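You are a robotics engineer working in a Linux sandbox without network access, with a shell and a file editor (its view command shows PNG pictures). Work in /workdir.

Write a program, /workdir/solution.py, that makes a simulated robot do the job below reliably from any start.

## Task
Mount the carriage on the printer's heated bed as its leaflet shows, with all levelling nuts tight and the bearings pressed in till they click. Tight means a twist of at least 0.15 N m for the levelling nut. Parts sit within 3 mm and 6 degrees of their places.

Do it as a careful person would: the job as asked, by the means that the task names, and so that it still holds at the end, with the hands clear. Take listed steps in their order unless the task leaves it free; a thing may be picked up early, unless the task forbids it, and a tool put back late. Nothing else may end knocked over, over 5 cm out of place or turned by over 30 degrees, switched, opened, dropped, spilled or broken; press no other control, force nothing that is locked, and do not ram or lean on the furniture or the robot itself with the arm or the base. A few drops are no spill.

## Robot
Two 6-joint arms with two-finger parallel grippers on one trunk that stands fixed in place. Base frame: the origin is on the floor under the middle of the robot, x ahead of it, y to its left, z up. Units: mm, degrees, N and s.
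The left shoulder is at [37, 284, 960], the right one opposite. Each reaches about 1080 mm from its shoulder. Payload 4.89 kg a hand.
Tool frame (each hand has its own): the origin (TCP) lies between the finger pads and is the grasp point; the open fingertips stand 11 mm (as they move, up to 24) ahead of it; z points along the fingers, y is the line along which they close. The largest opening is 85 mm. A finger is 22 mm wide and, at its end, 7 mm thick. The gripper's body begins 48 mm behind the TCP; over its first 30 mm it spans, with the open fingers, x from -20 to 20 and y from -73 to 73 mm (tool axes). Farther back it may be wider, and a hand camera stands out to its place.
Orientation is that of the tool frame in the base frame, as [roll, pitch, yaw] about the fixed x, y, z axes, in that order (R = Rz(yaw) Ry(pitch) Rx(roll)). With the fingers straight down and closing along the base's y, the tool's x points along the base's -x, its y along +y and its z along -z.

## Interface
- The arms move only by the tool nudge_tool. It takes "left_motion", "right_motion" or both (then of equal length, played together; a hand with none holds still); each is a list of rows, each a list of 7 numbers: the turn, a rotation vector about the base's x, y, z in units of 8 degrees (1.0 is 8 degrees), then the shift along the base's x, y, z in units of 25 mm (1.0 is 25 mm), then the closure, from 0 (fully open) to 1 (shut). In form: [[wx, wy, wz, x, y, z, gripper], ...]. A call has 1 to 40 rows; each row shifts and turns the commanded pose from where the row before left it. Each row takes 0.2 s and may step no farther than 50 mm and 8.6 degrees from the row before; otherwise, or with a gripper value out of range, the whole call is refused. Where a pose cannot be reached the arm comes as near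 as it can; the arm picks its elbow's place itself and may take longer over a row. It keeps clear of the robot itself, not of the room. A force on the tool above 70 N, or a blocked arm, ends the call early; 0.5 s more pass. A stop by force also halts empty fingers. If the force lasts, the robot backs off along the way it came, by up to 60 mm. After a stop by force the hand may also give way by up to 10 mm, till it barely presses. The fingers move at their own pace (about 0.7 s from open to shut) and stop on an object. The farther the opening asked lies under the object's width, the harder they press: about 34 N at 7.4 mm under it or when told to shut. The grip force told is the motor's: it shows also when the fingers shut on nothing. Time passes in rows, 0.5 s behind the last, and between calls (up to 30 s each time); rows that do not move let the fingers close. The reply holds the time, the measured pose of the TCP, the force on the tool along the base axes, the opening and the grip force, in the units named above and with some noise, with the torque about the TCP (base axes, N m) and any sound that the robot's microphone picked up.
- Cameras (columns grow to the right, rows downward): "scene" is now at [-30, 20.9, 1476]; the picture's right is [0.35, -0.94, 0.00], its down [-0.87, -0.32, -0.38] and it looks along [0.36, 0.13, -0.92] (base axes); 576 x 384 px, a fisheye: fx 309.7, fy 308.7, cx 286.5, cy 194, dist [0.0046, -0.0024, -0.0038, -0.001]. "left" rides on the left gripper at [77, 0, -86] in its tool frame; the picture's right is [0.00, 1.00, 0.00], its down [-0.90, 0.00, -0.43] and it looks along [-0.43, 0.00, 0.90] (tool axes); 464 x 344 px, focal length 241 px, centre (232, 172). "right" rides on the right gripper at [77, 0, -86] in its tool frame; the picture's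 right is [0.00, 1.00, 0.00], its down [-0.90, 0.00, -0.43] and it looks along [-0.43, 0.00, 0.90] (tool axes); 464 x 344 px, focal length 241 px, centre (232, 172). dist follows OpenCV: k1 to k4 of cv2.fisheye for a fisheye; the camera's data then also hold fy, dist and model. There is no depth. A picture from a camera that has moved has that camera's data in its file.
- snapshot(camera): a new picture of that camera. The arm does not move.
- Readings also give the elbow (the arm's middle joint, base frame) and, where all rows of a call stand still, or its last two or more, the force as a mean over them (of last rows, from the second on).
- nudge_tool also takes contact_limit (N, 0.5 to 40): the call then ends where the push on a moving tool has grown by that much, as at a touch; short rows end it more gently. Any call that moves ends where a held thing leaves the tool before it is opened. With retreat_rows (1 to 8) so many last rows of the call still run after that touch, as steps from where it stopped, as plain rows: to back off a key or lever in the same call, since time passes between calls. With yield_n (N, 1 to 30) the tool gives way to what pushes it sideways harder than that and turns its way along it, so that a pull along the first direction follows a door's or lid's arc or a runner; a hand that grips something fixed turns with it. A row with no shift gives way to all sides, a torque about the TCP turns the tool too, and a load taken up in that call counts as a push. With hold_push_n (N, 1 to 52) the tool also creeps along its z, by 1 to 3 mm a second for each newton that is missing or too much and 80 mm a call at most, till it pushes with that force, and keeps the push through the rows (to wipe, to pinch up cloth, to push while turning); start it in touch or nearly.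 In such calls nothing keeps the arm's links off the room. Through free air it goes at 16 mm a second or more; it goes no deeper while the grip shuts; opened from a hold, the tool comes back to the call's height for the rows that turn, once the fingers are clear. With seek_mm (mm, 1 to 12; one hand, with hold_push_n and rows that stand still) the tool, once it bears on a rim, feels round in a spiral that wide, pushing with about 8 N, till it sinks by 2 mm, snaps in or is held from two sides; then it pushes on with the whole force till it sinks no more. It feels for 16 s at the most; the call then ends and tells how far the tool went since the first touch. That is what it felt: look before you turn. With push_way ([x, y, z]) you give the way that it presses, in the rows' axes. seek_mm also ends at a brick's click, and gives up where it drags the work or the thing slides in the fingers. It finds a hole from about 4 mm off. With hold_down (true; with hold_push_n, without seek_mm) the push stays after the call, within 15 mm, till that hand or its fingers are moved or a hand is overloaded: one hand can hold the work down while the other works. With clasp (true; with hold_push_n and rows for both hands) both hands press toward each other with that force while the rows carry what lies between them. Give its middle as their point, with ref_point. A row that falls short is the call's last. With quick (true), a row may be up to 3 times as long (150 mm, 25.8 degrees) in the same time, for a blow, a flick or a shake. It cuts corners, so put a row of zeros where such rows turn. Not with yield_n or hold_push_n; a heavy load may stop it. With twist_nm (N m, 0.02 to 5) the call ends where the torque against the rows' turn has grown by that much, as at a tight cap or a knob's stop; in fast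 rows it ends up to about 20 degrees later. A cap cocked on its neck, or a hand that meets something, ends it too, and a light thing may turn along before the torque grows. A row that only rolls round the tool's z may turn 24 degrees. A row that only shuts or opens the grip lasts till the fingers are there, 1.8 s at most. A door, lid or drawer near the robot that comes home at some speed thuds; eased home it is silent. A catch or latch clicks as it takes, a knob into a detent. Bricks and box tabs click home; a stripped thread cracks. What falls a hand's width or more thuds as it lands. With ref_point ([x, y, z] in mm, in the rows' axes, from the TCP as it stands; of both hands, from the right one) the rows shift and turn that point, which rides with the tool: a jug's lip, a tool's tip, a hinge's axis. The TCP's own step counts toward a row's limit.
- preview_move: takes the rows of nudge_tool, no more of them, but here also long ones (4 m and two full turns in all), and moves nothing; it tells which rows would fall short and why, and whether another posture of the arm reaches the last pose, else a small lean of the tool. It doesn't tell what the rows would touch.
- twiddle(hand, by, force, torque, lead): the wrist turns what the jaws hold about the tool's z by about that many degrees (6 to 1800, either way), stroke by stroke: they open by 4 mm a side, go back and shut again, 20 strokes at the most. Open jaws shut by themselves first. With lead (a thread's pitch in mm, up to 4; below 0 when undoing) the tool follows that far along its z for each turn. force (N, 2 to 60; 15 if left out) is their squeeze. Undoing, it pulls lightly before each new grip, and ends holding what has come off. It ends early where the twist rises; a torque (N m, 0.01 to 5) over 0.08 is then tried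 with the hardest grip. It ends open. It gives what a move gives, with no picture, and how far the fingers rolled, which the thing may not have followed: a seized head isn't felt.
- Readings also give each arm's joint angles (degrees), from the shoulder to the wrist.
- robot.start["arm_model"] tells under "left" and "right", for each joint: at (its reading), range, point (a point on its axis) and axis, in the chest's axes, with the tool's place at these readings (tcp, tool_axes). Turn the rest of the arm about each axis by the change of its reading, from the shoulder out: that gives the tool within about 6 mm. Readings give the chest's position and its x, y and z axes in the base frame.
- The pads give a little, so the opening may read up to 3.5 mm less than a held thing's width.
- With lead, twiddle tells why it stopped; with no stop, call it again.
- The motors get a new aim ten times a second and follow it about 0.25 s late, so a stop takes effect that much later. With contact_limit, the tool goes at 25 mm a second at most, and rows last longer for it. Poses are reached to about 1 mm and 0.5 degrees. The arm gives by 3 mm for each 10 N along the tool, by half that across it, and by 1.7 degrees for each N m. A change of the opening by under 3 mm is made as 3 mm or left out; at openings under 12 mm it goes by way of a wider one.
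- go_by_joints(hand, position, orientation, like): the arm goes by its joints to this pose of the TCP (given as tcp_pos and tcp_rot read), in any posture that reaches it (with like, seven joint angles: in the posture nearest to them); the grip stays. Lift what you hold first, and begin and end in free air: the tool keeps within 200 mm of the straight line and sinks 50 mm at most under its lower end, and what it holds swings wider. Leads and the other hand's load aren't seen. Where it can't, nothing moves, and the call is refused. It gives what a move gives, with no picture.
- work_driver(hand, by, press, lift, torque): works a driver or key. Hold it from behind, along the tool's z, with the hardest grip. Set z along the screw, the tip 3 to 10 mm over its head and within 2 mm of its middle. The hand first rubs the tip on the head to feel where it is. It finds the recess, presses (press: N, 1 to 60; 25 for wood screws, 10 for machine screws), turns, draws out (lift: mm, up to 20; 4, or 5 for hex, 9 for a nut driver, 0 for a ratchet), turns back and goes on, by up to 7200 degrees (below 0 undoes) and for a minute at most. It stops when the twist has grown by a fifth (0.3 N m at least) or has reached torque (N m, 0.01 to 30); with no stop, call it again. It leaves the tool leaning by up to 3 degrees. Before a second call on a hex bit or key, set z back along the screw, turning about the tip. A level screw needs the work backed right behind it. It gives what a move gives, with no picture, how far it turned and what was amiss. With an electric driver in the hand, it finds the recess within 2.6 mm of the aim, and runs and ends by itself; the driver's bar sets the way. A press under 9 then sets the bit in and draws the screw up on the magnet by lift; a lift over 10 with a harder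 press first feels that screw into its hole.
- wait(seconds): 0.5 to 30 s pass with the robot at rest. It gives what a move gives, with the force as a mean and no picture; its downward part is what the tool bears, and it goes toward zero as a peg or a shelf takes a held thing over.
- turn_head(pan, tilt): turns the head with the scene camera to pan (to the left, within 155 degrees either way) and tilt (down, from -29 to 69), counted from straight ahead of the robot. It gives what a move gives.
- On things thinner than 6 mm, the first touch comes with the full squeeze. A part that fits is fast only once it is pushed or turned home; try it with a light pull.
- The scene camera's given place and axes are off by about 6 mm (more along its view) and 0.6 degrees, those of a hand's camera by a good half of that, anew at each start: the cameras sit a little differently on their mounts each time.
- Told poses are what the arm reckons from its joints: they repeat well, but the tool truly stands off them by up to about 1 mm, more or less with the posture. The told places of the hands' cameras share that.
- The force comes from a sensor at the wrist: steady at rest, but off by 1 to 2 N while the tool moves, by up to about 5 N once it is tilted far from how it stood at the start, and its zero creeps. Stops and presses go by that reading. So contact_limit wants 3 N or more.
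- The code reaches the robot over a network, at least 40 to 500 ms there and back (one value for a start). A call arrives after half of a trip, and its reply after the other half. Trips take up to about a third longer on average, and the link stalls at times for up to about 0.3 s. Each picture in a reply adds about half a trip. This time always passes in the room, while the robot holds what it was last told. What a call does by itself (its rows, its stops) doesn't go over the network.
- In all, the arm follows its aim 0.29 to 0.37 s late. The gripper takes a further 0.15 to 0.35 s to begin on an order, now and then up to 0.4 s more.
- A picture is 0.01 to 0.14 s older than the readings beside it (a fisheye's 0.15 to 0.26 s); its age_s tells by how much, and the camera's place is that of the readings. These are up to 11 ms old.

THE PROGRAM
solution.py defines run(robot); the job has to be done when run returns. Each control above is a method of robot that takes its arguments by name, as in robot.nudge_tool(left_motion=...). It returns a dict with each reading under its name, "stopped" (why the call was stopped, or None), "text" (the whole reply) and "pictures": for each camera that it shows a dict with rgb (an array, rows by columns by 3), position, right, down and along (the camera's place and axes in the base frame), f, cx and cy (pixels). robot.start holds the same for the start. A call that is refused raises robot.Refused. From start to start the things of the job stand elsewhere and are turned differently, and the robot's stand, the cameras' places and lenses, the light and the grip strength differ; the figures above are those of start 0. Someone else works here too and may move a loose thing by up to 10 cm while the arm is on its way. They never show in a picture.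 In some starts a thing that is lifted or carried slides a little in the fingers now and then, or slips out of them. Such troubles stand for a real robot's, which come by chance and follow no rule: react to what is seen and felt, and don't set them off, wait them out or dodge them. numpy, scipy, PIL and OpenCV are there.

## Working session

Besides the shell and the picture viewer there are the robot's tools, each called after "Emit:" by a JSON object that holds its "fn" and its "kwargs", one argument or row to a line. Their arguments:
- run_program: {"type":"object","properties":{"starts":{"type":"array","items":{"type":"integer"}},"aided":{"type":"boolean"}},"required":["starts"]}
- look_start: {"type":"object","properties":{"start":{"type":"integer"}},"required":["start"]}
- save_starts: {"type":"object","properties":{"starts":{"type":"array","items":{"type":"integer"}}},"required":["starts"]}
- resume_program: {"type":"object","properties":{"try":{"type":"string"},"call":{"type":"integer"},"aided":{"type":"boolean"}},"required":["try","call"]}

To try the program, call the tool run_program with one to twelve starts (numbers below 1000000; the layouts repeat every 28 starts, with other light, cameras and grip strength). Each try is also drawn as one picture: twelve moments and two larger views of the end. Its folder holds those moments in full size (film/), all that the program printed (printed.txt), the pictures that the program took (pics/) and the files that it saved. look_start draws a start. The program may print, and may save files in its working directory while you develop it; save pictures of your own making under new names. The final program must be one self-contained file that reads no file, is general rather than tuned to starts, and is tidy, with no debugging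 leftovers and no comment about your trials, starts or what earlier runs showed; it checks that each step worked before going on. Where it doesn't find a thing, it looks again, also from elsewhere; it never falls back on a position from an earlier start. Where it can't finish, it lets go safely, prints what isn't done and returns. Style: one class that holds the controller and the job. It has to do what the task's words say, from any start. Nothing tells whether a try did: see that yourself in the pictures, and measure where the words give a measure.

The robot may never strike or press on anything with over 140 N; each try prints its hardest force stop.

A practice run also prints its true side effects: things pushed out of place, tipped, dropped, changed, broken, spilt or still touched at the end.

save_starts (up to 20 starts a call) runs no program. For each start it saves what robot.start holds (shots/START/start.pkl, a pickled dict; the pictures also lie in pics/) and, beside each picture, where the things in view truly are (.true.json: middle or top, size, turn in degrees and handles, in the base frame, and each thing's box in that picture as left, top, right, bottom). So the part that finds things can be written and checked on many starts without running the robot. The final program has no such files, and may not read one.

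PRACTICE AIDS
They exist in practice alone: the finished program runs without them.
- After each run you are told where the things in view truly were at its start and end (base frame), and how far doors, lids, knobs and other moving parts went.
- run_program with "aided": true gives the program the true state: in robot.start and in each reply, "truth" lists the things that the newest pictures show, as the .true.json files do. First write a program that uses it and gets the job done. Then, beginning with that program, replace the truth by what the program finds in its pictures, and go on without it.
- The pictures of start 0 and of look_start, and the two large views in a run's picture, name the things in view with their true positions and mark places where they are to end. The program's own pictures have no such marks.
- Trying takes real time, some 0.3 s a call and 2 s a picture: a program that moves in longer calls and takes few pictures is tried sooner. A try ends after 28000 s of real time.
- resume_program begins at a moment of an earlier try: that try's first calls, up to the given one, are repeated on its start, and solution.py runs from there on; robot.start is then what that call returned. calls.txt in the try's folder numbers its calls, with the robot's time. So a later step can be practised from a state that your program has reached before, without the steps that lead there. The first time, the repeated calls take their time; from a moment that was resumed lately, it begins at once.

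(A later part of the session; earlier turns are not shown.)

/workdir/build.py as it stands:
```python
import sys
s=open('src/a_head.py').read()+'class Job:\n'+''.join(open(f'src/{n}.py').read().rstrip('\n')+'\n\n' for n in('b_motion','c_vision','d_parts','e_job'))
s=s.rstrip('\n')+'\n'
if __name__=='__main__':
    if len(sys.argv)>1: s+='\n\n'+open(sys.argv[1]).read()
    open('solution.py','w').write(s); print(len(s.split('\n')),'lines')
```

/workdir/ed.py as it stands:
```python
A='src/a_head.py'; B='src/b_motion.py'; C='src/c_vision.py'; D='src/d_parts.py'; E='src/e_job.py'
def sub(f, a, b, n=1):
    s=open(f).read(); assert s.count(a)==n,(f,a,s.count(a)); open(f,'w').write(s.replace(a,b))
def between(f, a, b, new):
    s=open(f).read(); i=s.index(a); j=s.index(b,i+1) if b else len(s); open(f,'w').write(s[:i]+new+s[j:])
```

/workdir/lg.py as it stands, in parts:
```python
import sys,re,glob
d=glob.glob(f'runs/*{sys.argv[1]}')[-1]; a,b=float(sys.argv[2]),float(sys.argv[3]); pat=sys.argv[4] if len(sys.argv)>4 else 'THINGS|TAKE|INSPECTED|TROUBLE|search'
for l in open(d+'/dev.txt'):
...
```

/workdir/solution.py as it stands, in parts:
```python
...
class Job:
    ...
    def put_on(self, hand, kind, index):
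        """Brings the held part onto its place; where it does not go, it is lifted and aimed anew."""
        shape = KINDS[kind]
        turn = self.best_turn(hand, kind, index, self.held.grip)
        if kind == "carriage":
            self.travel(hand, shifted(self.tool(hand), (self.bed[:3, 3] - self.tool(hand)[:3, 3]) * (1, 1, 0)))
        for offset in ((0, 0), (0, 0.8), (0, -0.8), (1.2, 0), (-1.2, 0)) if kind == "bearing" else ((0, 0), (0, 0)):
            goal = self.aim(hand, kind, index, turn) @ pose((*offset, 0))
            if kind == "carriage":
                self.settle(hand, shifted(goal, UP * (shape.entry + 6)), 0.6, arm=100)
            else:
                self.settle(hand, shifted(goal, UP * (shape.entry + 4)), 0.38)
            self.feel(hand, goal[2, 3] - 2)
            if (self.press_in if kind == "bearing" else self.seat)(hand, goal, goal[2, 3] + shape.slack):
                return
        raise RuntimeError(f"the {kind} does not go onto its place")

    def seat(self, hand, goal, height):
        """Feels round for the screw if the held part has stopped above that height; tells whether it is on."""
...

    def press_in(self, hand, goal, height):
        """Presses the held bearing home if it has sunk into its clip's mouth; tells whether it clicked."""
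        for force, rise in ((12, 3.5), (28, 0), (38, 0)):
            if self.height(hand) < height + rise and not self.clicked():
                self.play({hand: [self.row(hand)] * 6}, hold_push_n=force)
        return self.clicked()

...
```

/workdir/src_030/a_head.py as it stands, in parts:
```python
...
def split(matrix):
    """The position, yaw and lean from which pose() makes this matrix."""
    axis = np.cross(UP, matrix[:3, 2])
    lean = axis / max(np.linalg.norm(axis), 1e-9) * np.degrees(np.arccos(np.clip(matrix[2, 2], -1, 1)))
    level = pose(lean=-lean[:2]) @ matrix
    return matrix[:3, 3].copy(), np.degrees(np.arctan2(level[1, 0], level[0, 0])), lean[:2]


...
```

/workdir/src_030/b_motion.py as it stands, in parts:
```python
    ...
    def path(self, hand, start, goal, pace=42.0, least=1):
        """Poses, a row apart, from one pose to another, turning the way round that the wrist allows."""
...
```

```bash
cd /workdir && python3 - <<'E'
from ed import *
sub(E,'''            if (self.press_in if kind == "bearing" else self.seat)(hand, goal, goal[2, 3] + shape.slack):
''','''            height = goal[2, 3] + shape.slack
            if self.press_in(hand, height) if kind == "bearing" else self.seat(hand, goal, height):
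''')
sub(E,'def press_in(self, hand, goal, height):','def press_in(self, hand, height):')
E
python3 build.py && tail -30 solution.py && grep -n "press_in" mock.py; python3 mock.py 29 | tail -2 | cut -c1-200
```

```text
1465 lines
        for hand in HANDS:
            if self.height(hand) < self.table + TRAVEL_HEIGHT - 10:
                self.release(hand, 8)
        self.held = None
        for hand in sorted(HANDS, key=self.height):
            self.park(hand)

    def work(self):
        troubles, sure = 0, False
        for _ in range(120):
            if not self.undone() or troubles > 20:
                break
            try:
                if not sure:
                    self.let_go()
                    self.survey()
                    sure = True
                self.step()
            except (RuntimeError, self.robot.Refused) as trouble:
                print(f"Looking again: {trouble}")
                troubles, sure = troubles + 1, False
        try:
            self.let_go()
        except (RuntimeError, self.robot.Refused) as trouble:
            print(f"The hands could not be taken away: {trouble}")
        print("Not done: " + ", ".join(self.undone()) if self.undone() else "The carriage is mounted.")


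def run(robot):
    Job(robot).work()
The carriage is mounted.
1 [b e3 y41 d0] Rs Ls Ls Rs~15 room50 Rs Lc Rn Ln Rn Rn Lb Rb Rb~10 room49 Rb Lb~10 room51 Lb {'wrist': -236.4, 'stretch': 807.8, 'spin': 158.9, 'table': 0.8, 'leaflet': -36.0} t911 cpu39
```

Emit:
{"fn": "run_program", "kwargs": {
  "starts": [153,154,155,156,157,158,159,160,161,162,163,164]
}}

```text
start 153: the program ran to its end; ended at 1172 s after 591 calls; force stops 0; side effects: none; picture: runs/031_start153/film.png
truly, at the start (base frame, mm): heated bed middle [812.0, 23.0, 759.0], turned 92.0 degrees; bed carriage middle [785.0, 275.0, 763.0], turned -176.0 degrees; silicone spacer middle [741.0, 163.0, 749.0], turned 86.0 degrees; silicone spacer middle [629.0, 236.0, 749.0], turned 85.0 degrees; silicone spacer middle [642.0, 20.0, 749.0], turned 61.0 degrees; silicone spacer middle [682.0, -198.0, 749.0], turned -9.0 degrees; levelling nut middle [674.0, -38.0, 747.0], turned 78.0 degrees; linear bearing middle [777.0, -157.0, 747.0], turned -54.0 degrees; levelling nut middle [764.0, -229.0, 747.0], turned 25.0 degrees; linear bearing middle [700.0, -268.0, 747.0], turned -168.0 degrees; levelling nut middle [637.0, 177.0, 747.0], turned -159.0 degrees; linear bearing middle [695.0, -158.0, 747.0], turned -173.0 degrees; levelling nut middle [666.0, -100.0, 747.0], turned -175.0 degrees; linear bearing middle [897.0, -290.0, 747.0], turned 96.0 degrees; red lead middle [680.0, -417.0, 742.0]; carriage rest middle [853.0, 255.0, 746.0], turned -3.0 degrees
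truly, at the end (base frame, mm): heated bed middle [812.0, 23.0, 759.0], turned 91.0 degrees; bed carriage middle [812.0, 22.0, 774.0], turned 91.0 degrees; silicone spacer middle [745.0, 101.0, 754.0], turned -55.0 degrees; levelling nut middle [880.0, -56.0, 774.0], turned 125.0 degrees; linear bearing middle [780.0, 49.0, 775.0], turned -88.0 degrees; levelling nut middle [745.0, 101.0, 774.0], turned -32.0 degrees; linear bearing middle [781.0, -5.0, 775.0], turned -89.0 degrees; levelling nut middle [748.0, -59.0, 774.0], turned -79.0 degrees; linear bearing middle [843.0, 50.0, 775.0], turned -90.0 degrees; levelling nut middle [877.0, 104.0, 774.0], turned 52.0 degrees; red lead middle [680.0, -417.0, 742.0]; red plug middle [657.0, -532.0, 746.0], turned -180.0 degrees
Looking again: the hand met something beside the part
The carriage is mounted.

start 154: the program ran to its end; ended at 1231 s after 637 calls; force stops 0; side effects: none; picture: runs/031_start154/film.png
truly, at the start (base frame, mm): heated bed middle [711.0, 3.0, 759.0], turned -45.0 degrees; bed carriage middle [583.0, 236.0, 763.0], turned 45.0 degrees; silicone spacer middle [607.0, -71.0, 749.0], turned 105.0 degrees; silicone spacer middle [460.0, 101.0, 749.0], turned -92.0 degrees; silicone spacer middle [699.0, 186.0, 749.0], turned -77.0 degrees; silicone spacer middle [430.0, 80.0, 749.0], turned 119.0 degrees; levelling nut middle [803.0, -180.0, 747.0], turned -106.0 degrees; linear bearing middle [757.0, -221.0, 747.0], turned -99.0 degrees; levelling nut middle [1037.0, -40.0, 747.0], turned -105.0 degrees; linear bearing middle [795.0, 115.0, 747.0], turned 20.0 degrees; levelling nut middle [644.0, -123.0, 747.0], turned 9.0 degrees; levelling nut middle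 [871.0, -259.0, 747.0], turned -110.0 degrees; linear bearing middle [756.0, -155.0, 747.0], turned 15.0 degrees; red lead middle [917.0, -380.0, 742.0]; bearing rack middle [894.0, -103.0, 743.0], turned -45.0 degrees; blue lead middle [980.0, -316.0, 742.0]
truly, at the end (base frame, mm): heated bed middle [713.0, 6.0, 759.0], turned -45.0 degrees; bed carriage middle [713.0, 6.0, 774.0], turned -46.0 degrees; silicone spacer middle [610.0, 17.0, 754.0], turned 130.0 degrees; silicone spacer middle [704.0, 109.0, 754.0], turned -102.0 degrees; levelling nut middle [816.0, -5.0, 774.0], turned 37.0 degrees; linear bearing middle [671.0, 3.0, 775.0], turned -45.0 degrees; levelling nut middle [704.0, 109.0, 774.0], turned 125.0 degrees; linear bearing middle [754.0, 9.0, 775.0], turned -46.0 degrees; levelling nut middle [610.0, 17.0, 774.0], turned -40.0 degrees; linear bearing middle [717.0, 47.0, 775.0], turned -46.0 degrees; levelling nut middle [722.0, -97.0, 774.0], turned -52.0 degrees; linear bearing middle [709.0, -36.0, 775.0], turned 135.0 degrees; carriage rest middle [583.0, 236.0, 746.0], turned 45.0 degrees
Looking again: the fingers did not close on the spacer
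The carriage is mounted.

start 155: the program ran to its end; ended at 1244 s after 627 calls; force stops 0; side effects: none; picture: runs/031_start155/film.png
truly, at the start (base frame, mm): heated bed middle [837.0, 61.0, 759.0], turned -91.0 degrees; bed carriage middle [860.0, 277.0, 763.0], turned -3.0 degrees; silicone spacer middle [688.0, 182.0, 749.0], turned -86.0 degrees; silicone spacer middle [707.0, 243.0, 749.0], turned 99.0 degrees; silicone spacer middle [675.0, 145.0, 749.0], turned -24.0 degrees; silicone spacer middle [844.0, -88.0, 749.0], turned 165.0 degrees; levelling nut middle [759.0, -127.0, 747.0], turned -18.0 degrees; linear bearing middle [990.0, -87.0, 747.0], turned -38.0 degrees; levelling nut middle [730.0, -248.0, 747.0], turned 101.0 degrees; linear bearing middle [962.0, 42.0, 747.0], turned 89.0 degrees; levelling nut middle [736.0, -191.0, 747.0], turned 5.0 degrees; linear bearing middle [717.0, -41.0, 747.0], turned -95.0 degrees; levelling nut middle [800.0, -251.0, 747.0], turned -150.0 degrees; linear bearing middle [691.0, 54.0, 747.0], turned 92.0 degrees; red lead middle [730.0, -367.0, 742.0]; carriage rest middle [860.0, 277.0, 746.0], turned -3.0 degrees
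truly, at the end (base frame, mm): heated bed middle [806.0, 42.0, 759.0], turned -91.0 degrees; bed carriage middle [806.0, 42.0, 774.0], turned -91.0 degrees; silicone spacer middle [742.0, 123.0, 754.0], turned 16.0 degrees; levelling nut middle [874.0, 121.0, 774.0], turned -124.0 degrees; linear bearing middle [838.0, 15.0, 775.0], turned 89.0 degrees; levelling nut middle [742.0, 123.0, 774.0], turned -57.0 degrees; linear bearing middle [774.0, 16.0, 775.0], turned 91.0 degrees; levelling nut middle [739.0, -37.0, 774.0], turned -4.0 degrees; linear bearing middle [775.0, 70.0, 775.0], turned -90.0 degrees; levelling nut middle [871.0, -39.0, 774.0], turned 1.0 degrees; linear bearing middle [839.0, 69.0, 775.0], turned 90.0 degrees; red plug middle [707.0, -482.0, 746.0], turned -180.0 degrees
The carriage is mounted.

start 156: the program ran to its end; ended at 1363 s after 690 calls; force stops 0; side effects: none; picture: runs/031_start156/film.png
truly, at the start (base frame, mm): heated bed middle [890.0, 66.0, 759.0], turned 8.0 degrees; bed carriage middle [912.0, 268.0, 763.0], turned 4.0 degrees; silicone spacer middle [687.0, 138.0, 749.0], turned -71.0 degrees; silicone spacer middle [684.0, 60.0, 749.0], turned 68.0 degrees; silicone spacer middle [734.0, 62.0, 749.0], turned -127.0 degrees; silicone spacer middle [697.0, 18.0, 749.0], turned 62.0 degrees; levelling nut middle [680.0, -251.0, 747.0], turned 85.0 degrees; linear bearing middle [722.0, -48.0, 747.0], turned 25.0 degrees; levelling nut middle [784.0, -101.0, 747.0], turned -132.0 degrees; linear bearing middle [751.0, -252.0, 747.0], turned 63.0 degrees; levelling nut middle [719.0, -147.0, 747.0], turned 128.0 degrees; linear bearing middle [824.0, -187.0, 747.0], turned -151.0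 degrees; linear bearing middle [997.0, -63.0, 747.0], turned 167.0 degrees; red lead middle [730.0, -367.0, 742.0]; red plug middle [707.0, -482.0, 746.0], turned -180.0 degrees; red plug middle [753.0, -482.0, 746.0], turned 180.0 degrees
truly, at the end (base frame, mm): heated bed middle [776.0, 32.0, 759.0], turned 7.0 degrees; bed carriage middle [776.0, 33.0, 774.0], turned 7.0 degrees; silicone spacer middle [705.0, -43.0, 754.0], turned 33.0 degrees; silicone spacer middle [688.0, 88.0, 754.0], turned 52.0 degrees; levelling nut middle [688.0, 88.0, 774.0], turned 78.0 degrees; linear bearing middle [799.0, 68.0, 775.0], turned 7.0 degrees; levelling nut middle [847.0, 108.0, 774.0], turned 30.0 degrees; linear bearing middle [745.0, 61.0, 775.0], turned 7.0 degrees; levelling nut middle [863.0, -23.0, 774.0], turned 178.0 degrees; linear bearing middle [753.0, -2.0, 775.0], turned 7.0 degrees; levelling nut middle [705.0, -43.0, 774.0], turned 17.0 degrees; red plug middle [707.0, -482.0, 746.0], turned -180.0 degrees
The carriage is mounted.

start 157: the program ran to its end; ended at 2665 s after 1399 calls; force stops 0; side effects: none; picture: runs/031_start157/film.png
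truly, at the start (base frame, mm): heated bed middle [805.0, 50.0, 759.0], turned -90.0 degrees; bed carriage middle [863.0, 323.0, 763.0], turned -79.0 degrees; silicone spacer middle [669.0, 178.0, 749.0], turned 51.0 degrees; silicone spacer middle [682.0, 108.0, 749.0], turned -74.0 degrees; silicone spacer middle [649.0, 360.0, 749.0], turned -59.0 degrees; silicone spacer middle [651.0, 277.0, 749.0], turned 145.0 degrees; levelling nut middle [671.0, -20.0, 747.0], turned -167.0 degrees; linear bearing middle [962.0, -23.0, 747.0], turned 62.0 degrees; levelling nut middle [648.0, -87.0, 747.0], turned -146.0 degrees; linear bearing middle [792.0, -93.0, 747.0], turned 29.0 degrees; levelling nut middle [762.0, -225.0, 747.0], turned -153.0 degrees; linear bearing middle [980.0, -174.0, 747.0], turned 51.0 degrees; levelling nut middle [725.0, -140.0, 747.0], turned 48.0 degrees; linear bearing middle [676.0, -237.0, 747.0], turned -49.0 degrees; red lead middle [680.0, -367.0, 742.0]; carriage rest middle [810.0, 279.0, 746.0], turned 9.0 degrees
truly, at the end (base frame, mm): heated bed middle [806.0, 52.0, 759.0], turned -91.0 degrees; bed carriage middle [806.0, 51.0, 774.0], turned -91.0 degrees; silicone spacer middle [871.0, -29.0, 754.0], turned 19.0 degrees; silicone spacer middle [739.0, -28.0, 754.0], turned -67.0 degrees; levelling nut middle [873.0, 131.0, 774.0], turned 31.0 degrees; linear bearing middle [775.0, 79.0, 775.0], turned 89.0 degrees; levelling nut middle [739.0, -28.0, 774.0], turned 176.0 degrees; levelling nut middle [871.0, -29.0, 774.0], turned -61.0 degrees; linear bearing middle [839.0, 78.0, 775.0], turned 88.0 degrees; levelling nut middle [741.0, 132.0, 774.0], turned 31.0 degrees; red plug middle [657.0, -482.0, 746.0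], turned -180.0 degrees; red lead middle [680.0, -367.0, 742.0]; red plug middle [703.0, -482.0, 746.0], turned 180.0 degrees
Looking again: stopped in row 6 (left hand): the held thing left the tool; the commanded pose is now the measured one
Looking again: no bearing is in sight and within reach
Looking again: there is no bearing where one was seen
Looking again: no bearing is in sight and within reach
Looking again: no bearing is in sight and within reach
Looking again: no bearing is in sight and within reach
Looking again: no bearing is in sight and within reach
Looking again: no bearing is in sight and within reach
Looking again: no bearing is in sight and within reach
Looking again: no bearing is in sight and within reach
Looking again: no bearing is in sight and within reach
Looking again: no bearing is in sight and within reach
Looking again: there is no bearing where one was seen
Looking again: no bearing is in sight and within reach
Looking again: no bearing is in sight and within reach
Looking again: no bearing is in sight and within reach
Looking again: no bearing is in sight and within reach
Looking again: no bearing is in sight and within reach
Looking again: no bearing is in sight and within reach
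Looking again: no bearing is in sight and within reach
Looking again: no bearing is in sight and within reach
Not done: 2 x bearing not fitted

start 158: the program ran to its end; ended at 1318 s after 641 calls; force stops 0; side effects: none; picture: runs/031_start158/film.png
truly, at the start (base frame, mm): heated bed middle [873.0, -56.0, 759.0], turned -175.0 degrees; bed carriage middle [858.0, 181.0, 763.0], turned 13.0 degrees; silicone spacer middle [711.0, 164.0, 749.0], turned -157.0 degrees; silicone spacer middle [705.0, 260.0, 749.0], turned -92.0 degrees; silicone spacer middle [692.0, 48.0, 749.0], turned 30.0 degrees; silicone spacer middle [704.0, 90.0, 749.0], turned 8.0 degrees; levelling nut middle [701.0, -98.0, 747.0], turned -175.0 degrees; linear bearing middle [826.0, -326.0, 747.0], turned -73.0 degrees; levelling nut middle [742.0, -234.0, 747.0], turned -116.0 degrees; linear bearing middle [1000.0, -193.0, 747.0], turned 14.0 degrees; levelling nut middle [679.0, -236.0, 747.0], turned 168.0 degrees; linear bearing middle [721.0, -174.0, 747.0], turned 59.0 degrees; levelling nut middle [770.0, -345.0, 747.0], turned 16.0 degrees; linear bearing middle [835.0, -212.0, 747.0], turned 97.0 degrees; red lead middle [730.0, -467.0, 742.0]
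truly, at the end (base frame, mm): heated bed middle [807.0, -19.0, 759.0], turned -176.0 degrees; bed carriage middle [807.0, -20.0, 774.0], turned 4.0 degrees; silicone spacer middle [723.0, 41.0, 754.0], turned -33.0 degrees; silicone spacer middle [891.0, -80.0, 754.0], turned 122.0 degrees; levelling nut middle [891.0, -80.0, 774.0], turned -88.0 degrees; levelling nut middle [723.0, 42.0, 774.0], turned -157.0 degrees; levelling nut middle [883.0, 51.0, 774.0], turned 57.0 degrees; linear bearing middle [832.0, 14.0, 775.0], turned 3.0 degrees; levelling nut middle [731.0, -90.0, 774.0], turned 68.0 degrees
Looking again: the fingers did not close on the nut
The carriage is mounted.

start 159: the program ran to its end; ended at 1273 s after 619 calls; force stops 0; side effects: none; picture: runs/031_start159/film.png
truly, at the start (base frame, mm): heated bed middle [767.0, -17.0, 759.0], turned -90.0 degrees; bed carriage middle [814.0, 223.0, 763.0], turned 122.0 degrees; silicone spacer middle [617.0, -96.0, 749.0], turned -149.0 degrees; silicone spacer middle [641.0, 256.0, 749.0], turned -38.0 degrees; silicone spacer middle [614.0, 316.0, 749.0], turned 108.0 degrees; silicone spacer middle [652.0, 157.0, 749.0], turned -54.0 degrees; levelling nut middle [896.0, 22.0, 747.0], turned -91.0 degrees; linear bearing middle [639.0, -143.0, 747.0], turned -93.0 degrees; levelling nut middle [634.0, 30.0, 747.0], turned 100.0 degrees; linear bearing middle [962.0, -228.0, 747.0], turned 89.0 degrees; levelling nut middle [759.0, -263.0, 747.0], turned -53.0 degrees; linear bearing middle [894.0, -81.0, 747.0], turned -123.0 degrees; levelling nut middle [679.0, -254.0, 747.0], turned -163.0 degrees; linear bearing middle [698.0, -208.0, 747.0], turned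 172.0 degrees; carriage rest middle [784.0, 237.0, 746.0], turned -33.0 degrees; red lead middle [680.0, -417.0, 742.0]
truly, at the end (base frame, mm): heated bed middle [768.0, -14.0, 759.0], turned -90.0 degrees; bed carriage middle [767.0, -15.0, 774.0], turned 89.0 degrees; silicone spacer middle [833.0, -95.0, 754.0], turned -50.0 degrees; silicone spacer middle [702.0, 66.0, 754.0], turned -28.0 degrees; silicone spacer middle [700.0, -94.0, 754.0], turned 68.0 degrees; levelling nut middle [701.0, -94.0, 774.0], turned -103.0 degrees; linear bearing middle [735.0, 12.0, 775.0], turned -91.0 degrees; levelling nut middle [833.0, -95.0, 774.0], turned 171.0 degrees; levelling nut middle [834.0, 65.0, 774.0], turned -168.0 degrees; linear bearing middle [799.0, -42.0, 775.0], turned -91.0 degrees; levelling nut middle [702.0, 66.0, 774.0], turned 49.0 degrees; linear bearing middle [735.0, -42.0, 775.0], turned 89.0 degrees; red lead middle [680.0, -417.0, 742.0]; red plug middle [657.0, -532.0, 746.0], turned -180.0 degrees
Looking again: the bed is not where it was
The carriage is mounted.

start 160: the program ran to its end; ended at 1315 s after 679 calls; force stops 0; side effects: none; picture: runs/031_start160/film.png
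truly, at the start (base frame, mm): heated bed middle [855.0, -50.0, 759.0], turned -90.0 degrees; bed carriage middle [840.0, 179.0, 763.0], turned -6.0 degrees; silicone spacer middle [707.0, 82.0, 749.0], turned 18.0 degrees; silicone spacer middle [711.0, 16.0, 749.0], turned -114.0 degrees; silicone spacer middle [713.0, 273.0, 749.0], turned -48.0 degrees; silicone spacer middle [680.0, -156.0, 749.0], turned 140.0 degrees; levelling nut middle [774.0, -358.0, 747.0], turned 42.0 degrees; linear bearing middle [969.0, -311.0, 747.0], turned -84.0 degrees; linear bearing middle [675.0, -331.0, 747.0], turned 34.0 degrees; levelling nut middle [717.0, -100.0, 747.0], turned 178.0 degrees; linear bearing middle [705.0, -216.0, 747.0], turned 2.0 degrees; levelling nut middle [686.0, -271.0, 747.0], turned -96.0 degrees; linear bearing middle [810.0, -258.0, 752.0], turned 55.0 degrees; red plug middle [707.0, -582.0, 746.0], turned -180.0 degrees; red lead middle [730.0, -467.0, 742.0]; carriage rest middle [840.0, 179.0, 746.0], turned -6.0 degrees
truly, at the end (base frame, mm): heated bed middle [811.0, -35.0, 759.0], turned -91.0 degrees; bed carriage middle [811.0, -36.0, 774.0], turned -91.0 degrees; silicone spacer middle [747.0, 46.0, 754.0], turned 0.0 degrees; silicone spacer middle [875.0, -117.0, 754.0], turned -19.0 degrees; silicone spacer middle [879.0, 44.0, 754.0], turned 72.0 degrees; levelling nut middle [747.0, 46.0, 774.0], turned -24.0 degrees; levelling nut middle [743.0, -114.0, 774.0], turned 59.0 degrees; levelling nut middle [875.0, -117.0, 774.0], turned -108.0 degrees; levelling nut middle [879.0, 43.0, 774.0], turned 144.0 degrees
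The carriage is mounted.

start 161: the program ran to its end; ended at 1221 s after 637 calls; force stops 0; side effects: none; picture: runs/031_start161/film.png
truly, at the start (base frame, mm): heated bed middle [805.0, 115.0, 759.0], turned -88.0 degrees; bed carriage middle [817.0, 327.0, 763.0], turned -5.0 degrees; silicone spacer middle [635.0, 162.0, 749.0], turned 90.0 degrees; silicone spacer middle [649.0, 89.0, 749.0], turned -23.0 degrees; silicone spacer middle [690.0, 432.0, 749.0], turned -96.0 degrees; silicone spacer middle [737.0, -42.0, 749.0], turned 77.0 degrees; levelling nut middle [643.0, -175.0, 747.0], turned -160.0 degrees; linear bearing middle [960.0, -150.0, 747.0], turned -17.0 degrees; levelling nut middle [746.0, -127.0, 747.0], turned 71.0 degrees; linear bearing middle [908.0, -186.0, 747.0], turned 159.0 degrees; levelling nut middle [668.0, -81.0, 747.0], turned 32.0 degrees; linear bearing middle [951.0, -16.0, 747.0], turned 152.0 degrees; levelling nut middle [655.0, 13.0, 747.0], turned -176.0 degrees; linear bearing middle [694.0, -130.0, 747.0], turned 6.0 degrees; red lead middle [680.0, -317.0, 742.0]; blue lead middle [770.0, -317.0, 742.0]
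truly, at the end (base frame, mm): heated bed middle [809.0, 116.0, 759.0], turned -88.0 degrees; bed carriage middle [809.0, 117.0, 774.0], turned -88.0 degrees; silicone spacer middle [878.0, 39.0, 754.0], turned -120.0 degrees; silicone spacer middle [746.0, 34.0, 754.0], turned -55.0 degrees; levelling nut middle [878.0, 39.0, 774.0], turned -35.0 degrees; linear bearing middle [840.0, 145.0, 775.0], turned 92.0 degrees; levelling nut middle [740.0, 194.0, 774.0], turned 20.0 degrees; linear bearing middle [842.0, 91.0, 775.0], turned -88.0 degrees; levelling nut middle [746.0, 34.0, 774.0], turned 111.0 degrees; linear bearing middle [778.0, 89.0, 775.0], turned 92.0 degrees; levelling nut middle [872.0, 199.0, 774.0], turned 39.0 degrees; linear bearing middle [776.0, 143.0, 775.0], turned 91.0 degrees; red plug middle [657.0, -432.0, 746.0], turned -180.0 degrees; yellow plug middle [657.0, -527.0, 746.0], turned 0.0 degrees; red lead middle [680.0, -317.0, 742.0]; red plug middle [703.0, -432.0, 746.0], turned 180.0 degrees
The carriage is mounted.

start 162: the program ran to its end; ended at 1261 s after 573 calls; force stops 0; side effects: none; picture: runs/031_start162/film.png
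truly, at the start (base frame, mm): heated bed middle [790.0, -101.0, 759.0], turned -94.0 degrees; bed carriage middle [851.0, 121.0, 763.0], turned 171.0 degrees; silicone spacer middle [934.0, -34.0, 749.0], turned 141.0 degrees; silicone spacer middle [656.0, -146.0, 749.0], turned -1.0 degrees; silicone spacer middle [690.0, 35.0, 749.0], turned 124.0 degrees; silicone spacer middle [728.0, -280.0, 749.0], turned 170.0 degrees; levelling nut middle [927.0, -188.0, 747.0], turned 73.0 degrees; linear bearing middle [731.0, -390.0, 747.0], turned -95.0 degrees; levelling nut middle [684.0, -312.0, 747.0], turned -12.0 degrees; linear bearing middle [636.0, -100.0, 747.0], turned 49.0 degrees; levelling nut middle [1020.0, -296.0, 747.0], turned -7.0 degrees; linear bearing middle [783.0, -306.0, 747.0], turned -20.0 degrees; levelling nut middle [653.0, -246.0, 747.0], turned 66.0 degrees; linear bearing middle [784.0, -251.0, 747.0], turned -85.0 degrees; carriage rest middle [806.0, 132.0, 746.0], turned -12.0 degrees; red lead middle [680.0, -517.0, 742.0]
truly, at the end (base frame, mm): heated bed middle [794.0, -100.0, 759.0], turned -95.0 degrees; bed carriage middle [794.0, -100.0, 774.0], turned 84.0 degrees; silicone spacer middle [721.0, -173.0, 754.0], turned 159.0 degrees; silicone spacer middle [852.0, -186.0, 754.0], turned 150.0 degrees; levelling nut middle [852.0, -186.0, 774.0], turned -165.0 degrees; levelling nut middle [735.0, -14.0, 774.0], turned -161.0 degrees; linear bearing middle [823.0, -130.0, 775.0], turned 84.0 degrees; levelling nut middle [720.0, -174.0, 774.0], turned 3.0 degrees; linear bearing middle [759.0, -124.0, 775.0], turned -96.0 degrees; levelling nut middle [867.0, -27.0, 774.0], turned -164.0 degrees; linear bearing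 middle [764.0, -70.0, 775.0], turned -96.0 degrees; red lead middle [680.0, -517.0, 742.0]
The carriage is mounted.

start 163: the program ran to its end; ended at 1264 s after 620 calls; force stops 0; side effects: none; picture: runs/031_start163/film.png
truly, at the start (base frame, mm): heated bed middle [721.0, -88.0, 759.0], turned -126.0 degrees; bed carriage middle [518.0, 117.0, 763.0], turned -20.0 degrees; silicone spacer middle [499.0, -78.0, 749.0], turned 164.0 degrees; silicone spacer middle [561.0, -42.0, 749.0], turned 97.0 degrees; silicone spacer middle [626.0, 28.0, 749.0], turned -149.0 degrees; levelling nut middle [971.0, -111.0, 747.0], turned 61.0 degrees; levelling nut middle [760.0, -349.0, 747.0], turned -143.0 degrees; linear bearing middle [698.0, -291.0, 747.0], turned -172.0 degrees; levelling nut middle [788.0, -292.0, 747.0], turned -2.0 degrees; linear bearing middle [815.0, 46.0, 747.0], turned 97.0 degrees; levelling nut middle [647.0, -255.0, 747.0], turned 175.0 degrees; linear bearing middle [771.0, -233.0, 747.0], turned -166.0 degrees; carriage rest middle [540.0, 92.0, 746.0], turned 69.0 degrees; printer bed leaflet middle [864.0, 185.0, 873.0], turned -43.0 degrees
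truly, at the end (base frame, mm): heated bed middle [723.0, -87.0, 759.0], turned -127.0 degrees; bed carriage middle [723.0, -88.0, 774.0], turned 53.0 degrees; silicone spacer middle [718.0, 17.0, 754.0], turned 77.0 degrees; silicone spacer middle [622.0, -111.0, 754.0], turned 113.0 degrees; silicone spacer middle [728.0, -191.0, 754.0], turned 25.0 degrees; levelling nut middle [823.0, -63.0, 774.0], turned 179.0 degrees; linear bearing middle [765.0, -85.0, 775.0], turned 53.0 degrees; levelling nut middle [622.0, -112.0, 774.0], turned -177.0 degrees; linear bearing middle [681.0, -90.0, 775.0], turned -128.0 degrees; levelling nut middle [727.0, -191.0, 774.0], turned 38.0 degrees; linear bearing middle [732.0, -128.0, 775.0], turned -127.0 degrees; levelling nut middle [718.0, 16.0, 774.0], turned 43.0 degrees; linear bearing middle [713.0, -47.0, 775.0], turned -127.0 degrees
Looking again: the fingers did not close on the spacer
Looking again: the spacer slid in the fingers
The carriage is mounted.

start 164: the program ran to its end; ended at 1255 s after 599 calls; force stops 0; side effects: none; picture: runs/031_start164/film.png
truly, at the start (base frame, mm): heated bed middle [805.0, 100.0, 759.0], turned -90.0 degrees; bed carriage middle [863.0, 340.0, 763.0], turned 11.0 degrees; silicone spacer middle [664.0, 178.0, 749.0], turned 146.0 degrees; silicone spacer middle [686.0, 375.0, 749.0], turned 112.0 degrees; silicone spacer middle [705.0, 255.0, 749.0], turned 77.0 degrees; silicone spacer middle [719.0, 295.0, 749.0], turned 58.0 degrees; levelling nut middle [941.0, 127.0, 747.0], turned -14.0 degrees; linear bearing middle [697.0, -81.0, 747.0], turned -160.0 degrees; levelling nut middle [947.0, -47.0, 747.0], turned 118.0 degrees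; linear bearing middle [678.0, 19.0, 747.0], turned 167.0 degrees; levelling nut middle [766.0, -106.0, 747.0], turned -138.0 degrees; linear bearing middle [628.0, -132.0, 747.0], turned 144.0 degrees; levelling nut middle [643.0, 80.0, 747.0], turned -172.0 degrees; linear bearing middle [791.0, -171.0, 747.0], turned 92.0 degrees; red lead middle [680.0, -317.0, 742.0]; bearing rack middle [860.0, -105.0, 743.0], turned -90.0 degrees
truly, at the end (base frame, mm): heated bed middle [800.0, 106.0, 759.0], turned -91.0 degrees; bed carriage middle [801.0, 106.0, 774.0], turned -91.0 degrees; silicone spacer middle [865.0, 26.0, 754.0], turned -59.0 degrees; silicone spacer middle [867.0, 185.0, 754.0], turned 14.0 degrees; silicone spacer middle [733.0, 27.0, 754.0], turned 47.0 degrees; levelling nut middle [735.0, 187.0, 774.0], turned -77.0 degrees; linear bearing middle [832.0, 79.0, 775.0], turned -90.0 degrees; levelling nut middle [733.0, 27.0, 774.0], turned 113.0 degrees; levelling nut middle [867.0, 186.0, 774.0], turned 116.0 degrees; linear bearing middle [833.0, 133.0, 775.0], turned 90.0 degrees; levelling nut middle [865.0, 26.0, 774.0], turned -81.0 degrees; red plug middle [657.0, -432.0, 746.0], turned -180.0 degrees; yellow plug middle [657.0, -527.0, 746.0], turned 0.0 degrees; red lead middle [680.0, -317.0, 742.0]; red plug middle [703.0, -432.0, 746.0], turned 180.0 degrees
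The carriage is mounted.
```

```bash
cd /workdir && cp -r src src_031 && cp solution.py solution_031.py && ls runs/031_start157 runs/031_start157/film && grep -n -i "left the tool\|heard\|thud" runs/031_start157/calls.txt | tail -20; head -5 runs/031_start157/calls.txt
```

```text
runs/031_start157:
calls.txt
film
film.png
pics
printed.txt
solution.py

runs/031_start157/film:
00_0s.png
01_59s.png
02_115s.png
03_268s.png
04_417s.png
05_643s.png
06_890s.png
07_1097s.png
08_1352s.png
09_1849s.png
10_2279s.png
11_2665s.png
1 2.4 s nudge_tool
2 4.9 s nudge_tool
3 9.0 s nudge_tool
4 10.3 s wait
5 10.7 s snapshot
```

View /workdir/runs/031_start157/film.png

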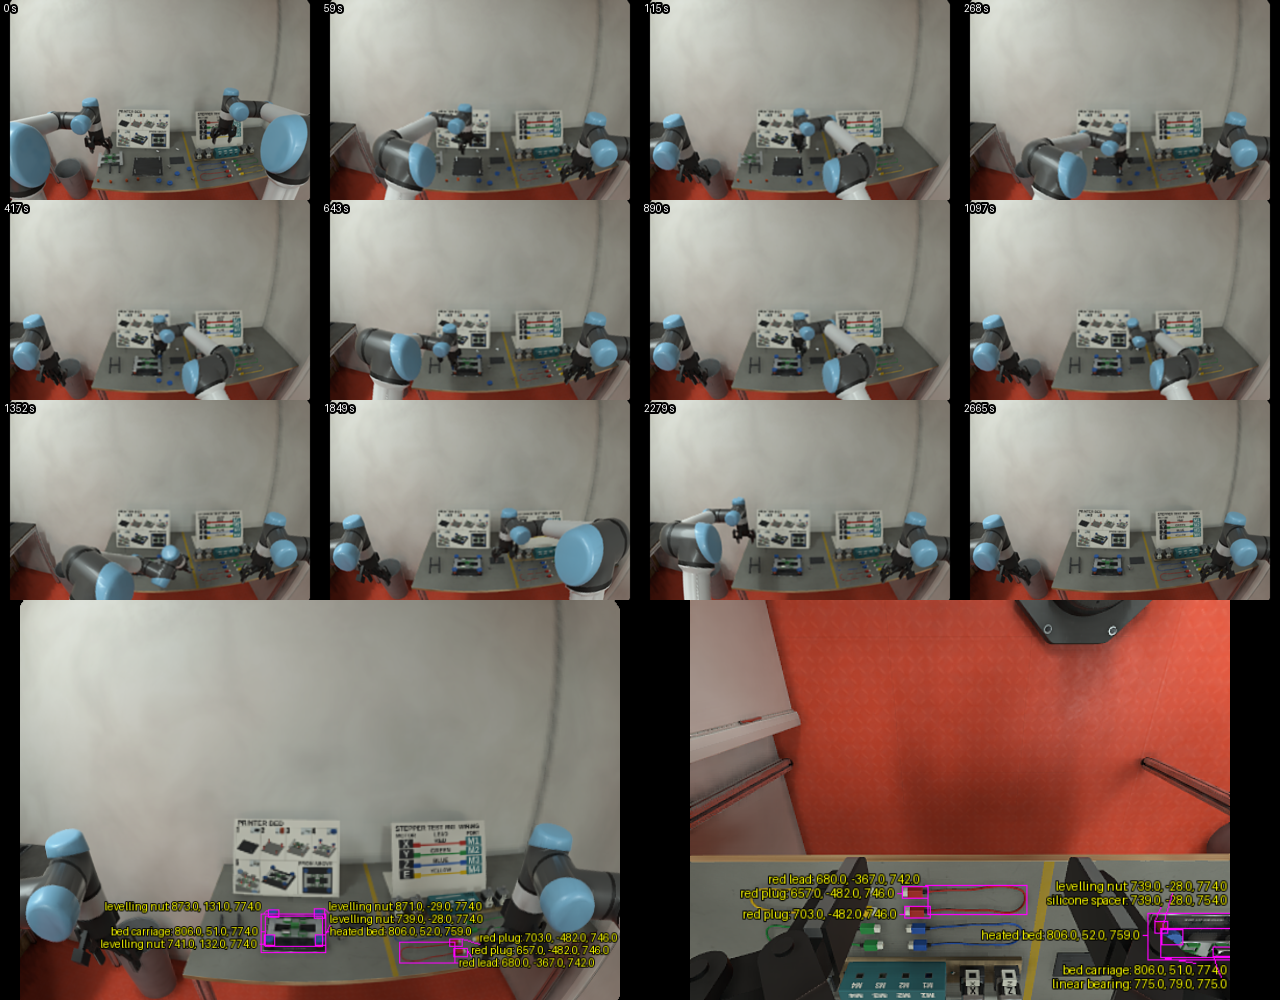

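```bash
cd /workdir && awk '$NF=="snapshot" && $2>1000 && $2<1460 {printf "%s:%s ", $1,$2}' runs/031_start157/calls.txt; echo; ls runs/031_start157/pics/*.png | wc -l; cat runs/031_start157/pics/$(ls runs/031_start157/pics | grep json | sort -n | sed -n 80p); cat crop.py
```

```text
444:1012.6 446:1014.5 449:1019.0 451:1020.8 454:1024.8 456:1026.6 460:1037.7 463:1042.1 466:1046.8 469:1050.5 472:1054.0 476:1062.9 479:1066.4 482:1069.8 485:1079.0 488:1082.7 504:1120.9 507:1124.7 518:1145.2 533:1171.1 538:1183.2 541:1187.0 544:1192.0 547:1195.6 563:1230.8 566:1234.5 575:1251.3 584:1267.7 590:1279.8 592:1281.6 595:1286.1 597:1287.9 600:1292.6 602:1294.4 606:1305.5 609:1309.9 612:1314.7 615:1319.0 618:1322.8 622:1331.7 625:1335.4 628:1338.8 632:1353.8 635:1357.6 639:1369.0 641:1370.8 644:1375.3 646:1377.2 649:1382.0 651:1383.9 655:1395.0 658:1399.3 661:1404.1 664:1407.6 667:1411.2 671:1420.8 674:1425.2 677:1428.7 681:1443.5 683:1445.3 686:1449.9 688:1451.8 691:1456.5 693:1458.3 
351
{"position": [697.0, 82.3, 925.4], "right": [0.0276, 0.9996, -0.0009], "down": [0.9009, -0.0245, 0.4333], "along": [0.4331, -0.0128, -0.9012], "f": 240.9, "cx": 232.0, "cy": 172.0, "age_s": 0.03}from rv import *
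ims=[]
for a in sys.argv[1:]:
    name,ns,*rest=a.split(':'); R=Run(name)
    for n in map(int,ns.split(',')):
        j=R.job(n); v=R.view(n)
        if rest:
            p=np.array(list(map(float,rest[0].split(',')))+[748]); h=int(rest[1]) if len(rest)>1 else 58
            u=np.clip(j.project(v,p).astype(int),h,(464-h,344-h)); im=draw(j,v,[p[None]],sc=348//(2*h),crop=(u[0]-h,u[1]-h,u[0]+h,u[1]+h))
        else: im=draw(j,v,sc=1)
        cv2.putText(im,'%s:%d'%(name[-3:],n),(3,14),0,.5,(255,255,0)); ims.append(im)
sheet(ims,min(len(ims),4))
```

```bash
cd /workdir && cat > pv.py <<'E'
"""pv.py RUN call,call,... [cols] : sheet of a run's pictures by call number"""
import sys,glob,cv2,numpy as np
from PIL import Image
d=glob.glob(f'runs/*{sys.argv[1]}')[-1]; ims=[]
for c in sys.argv[2].split(','):
    f=glob.glob(f'{d}/pics/{int(c):03d}_*.png')[0]; im=np.array(Image.open(f).convert('RGB')); cv2.putText(im,f.split('/')[-1],(3,14),0,.5,(255,255,0)); ims.append(im)
cols=int(sys.argv[3]) if len(sys.argv)>3 else 3
h,w=ims[0].shape[:2]; out=np.zeros((h*((len(ims)+cols-1)//cols),w*cols,3),np.uint8)
for k,i in enumerate(ims): out[k//cols*h:k//cols*h+h,k%cols*w:k%cols*w+w]=i[:h,:w]
Image.fromarray(out).save('v.png')
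E
ls runs/031_start157/pics/*.png | sed 's/.*\///' | sort -n | sed -n 40,95p | tr '\n' ' '; echo; awk '$NF=="snapshot" && $2<1020 && $2>850 {printf "%s:%s ", $1,$2}' runs/031_start157/calls.txt
```

```text
259_left.png 269_left.png 312_left.png 315_left.png 325_left.png 375_right.png 378_right.png 387_right.png 428_right.png 441_left.png 454_left.png 467_right.png 481_left.png 484_left.png 496_left.png 498_right.png 501_left.png 503_right.png 506_left.png 508_right.png 512_left.png 516_left.png 519_left.png 522_left.png 525_left.png 529_right.png 532_right.png 535_right.png 538_right.png 541_right.png 558_left.png 561_left.png 572_left.png 588_left.png 593_right.png 596_right.png 599_right.png 602_right.png 619_left.png 622_left.png 631_left.png 640_left.png 646_left.png 648_right.png 652_left.png 654_right.png 657_left.png 659_right.png 663_left.png 666_left.png 669_left.png 672_left.png 675_left.png 679_right.png 682_right.png 685_right.png 
379:888.1 391:912.6 404:933.0 416:955.7 430:983.7 433:987.0 444:1012.6 446:1014.5 449:1019.0 
```

```bash
cd /workdir && python3 pv.py 031_start157 484,496,498,501,503,512,516,529,532,535,538,541 4
```

```text
(no output)
```

View /workdir/v.png

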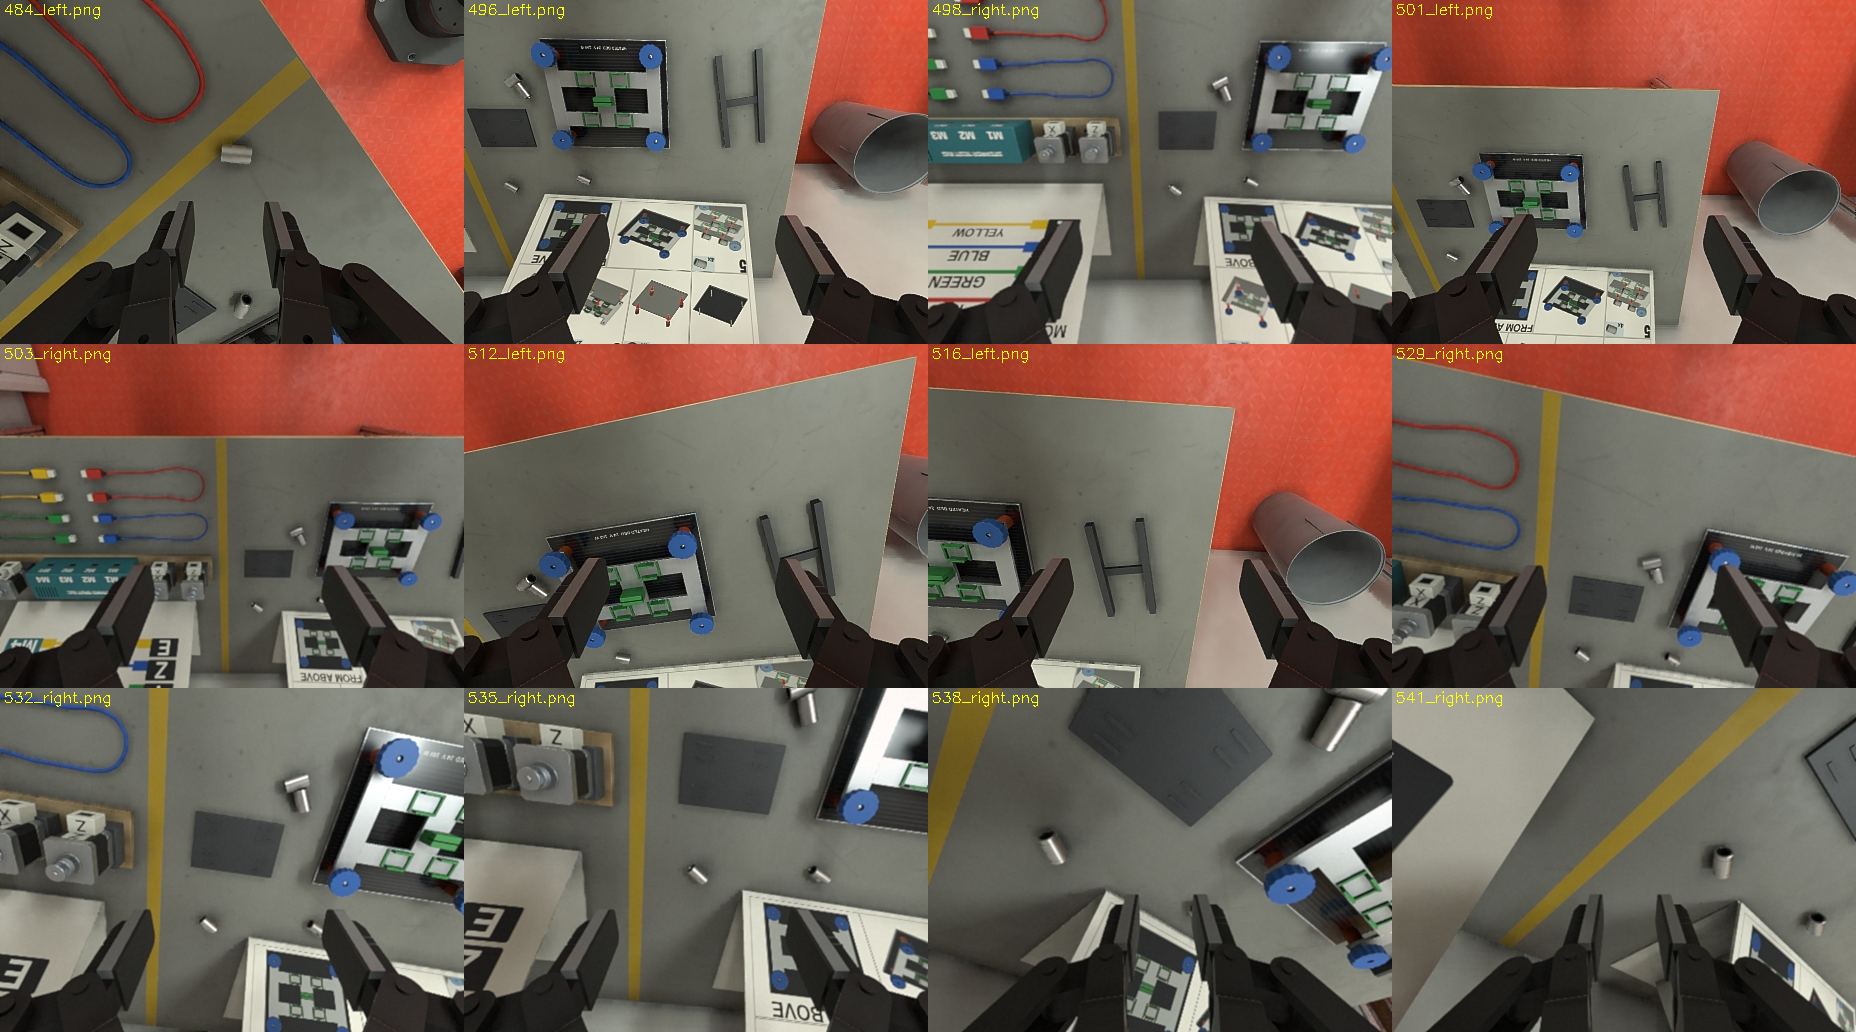

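```bash
cd /workdir && cat > lastpics.py <<'E'
import sys,glob,cv2,os,numpy as np
from PIL import Image
ims=[]
for d in sorted(glob.glob(f'runs/{sys.argv[1]}_*')):
    f=max(glob.glob(d+'/pics/*.png'),key=lambda f:int(os.path.basename(f).split('_')[0]))
    im=np.array(Image.open(f).convert('RGB')); cv2.putText(im,d[-8:],(3,14),0,.5,(255,255,0)); ims.append(im)
cols=4; h,w=ims[0].shape[:2]; out=np.zeros((h*((len(ims)+cols-1)//cols),w*cols,3),np.uint8)
for k,i in enumerate(ims): out[k//cols*h:k//cols*h+h,k%cols*w:k%cols*w+w]=i[:h,:w]
Image.fromarray(out).save('v.png')
E
python3 lastpics.py 031
```

```text
(no output)
```

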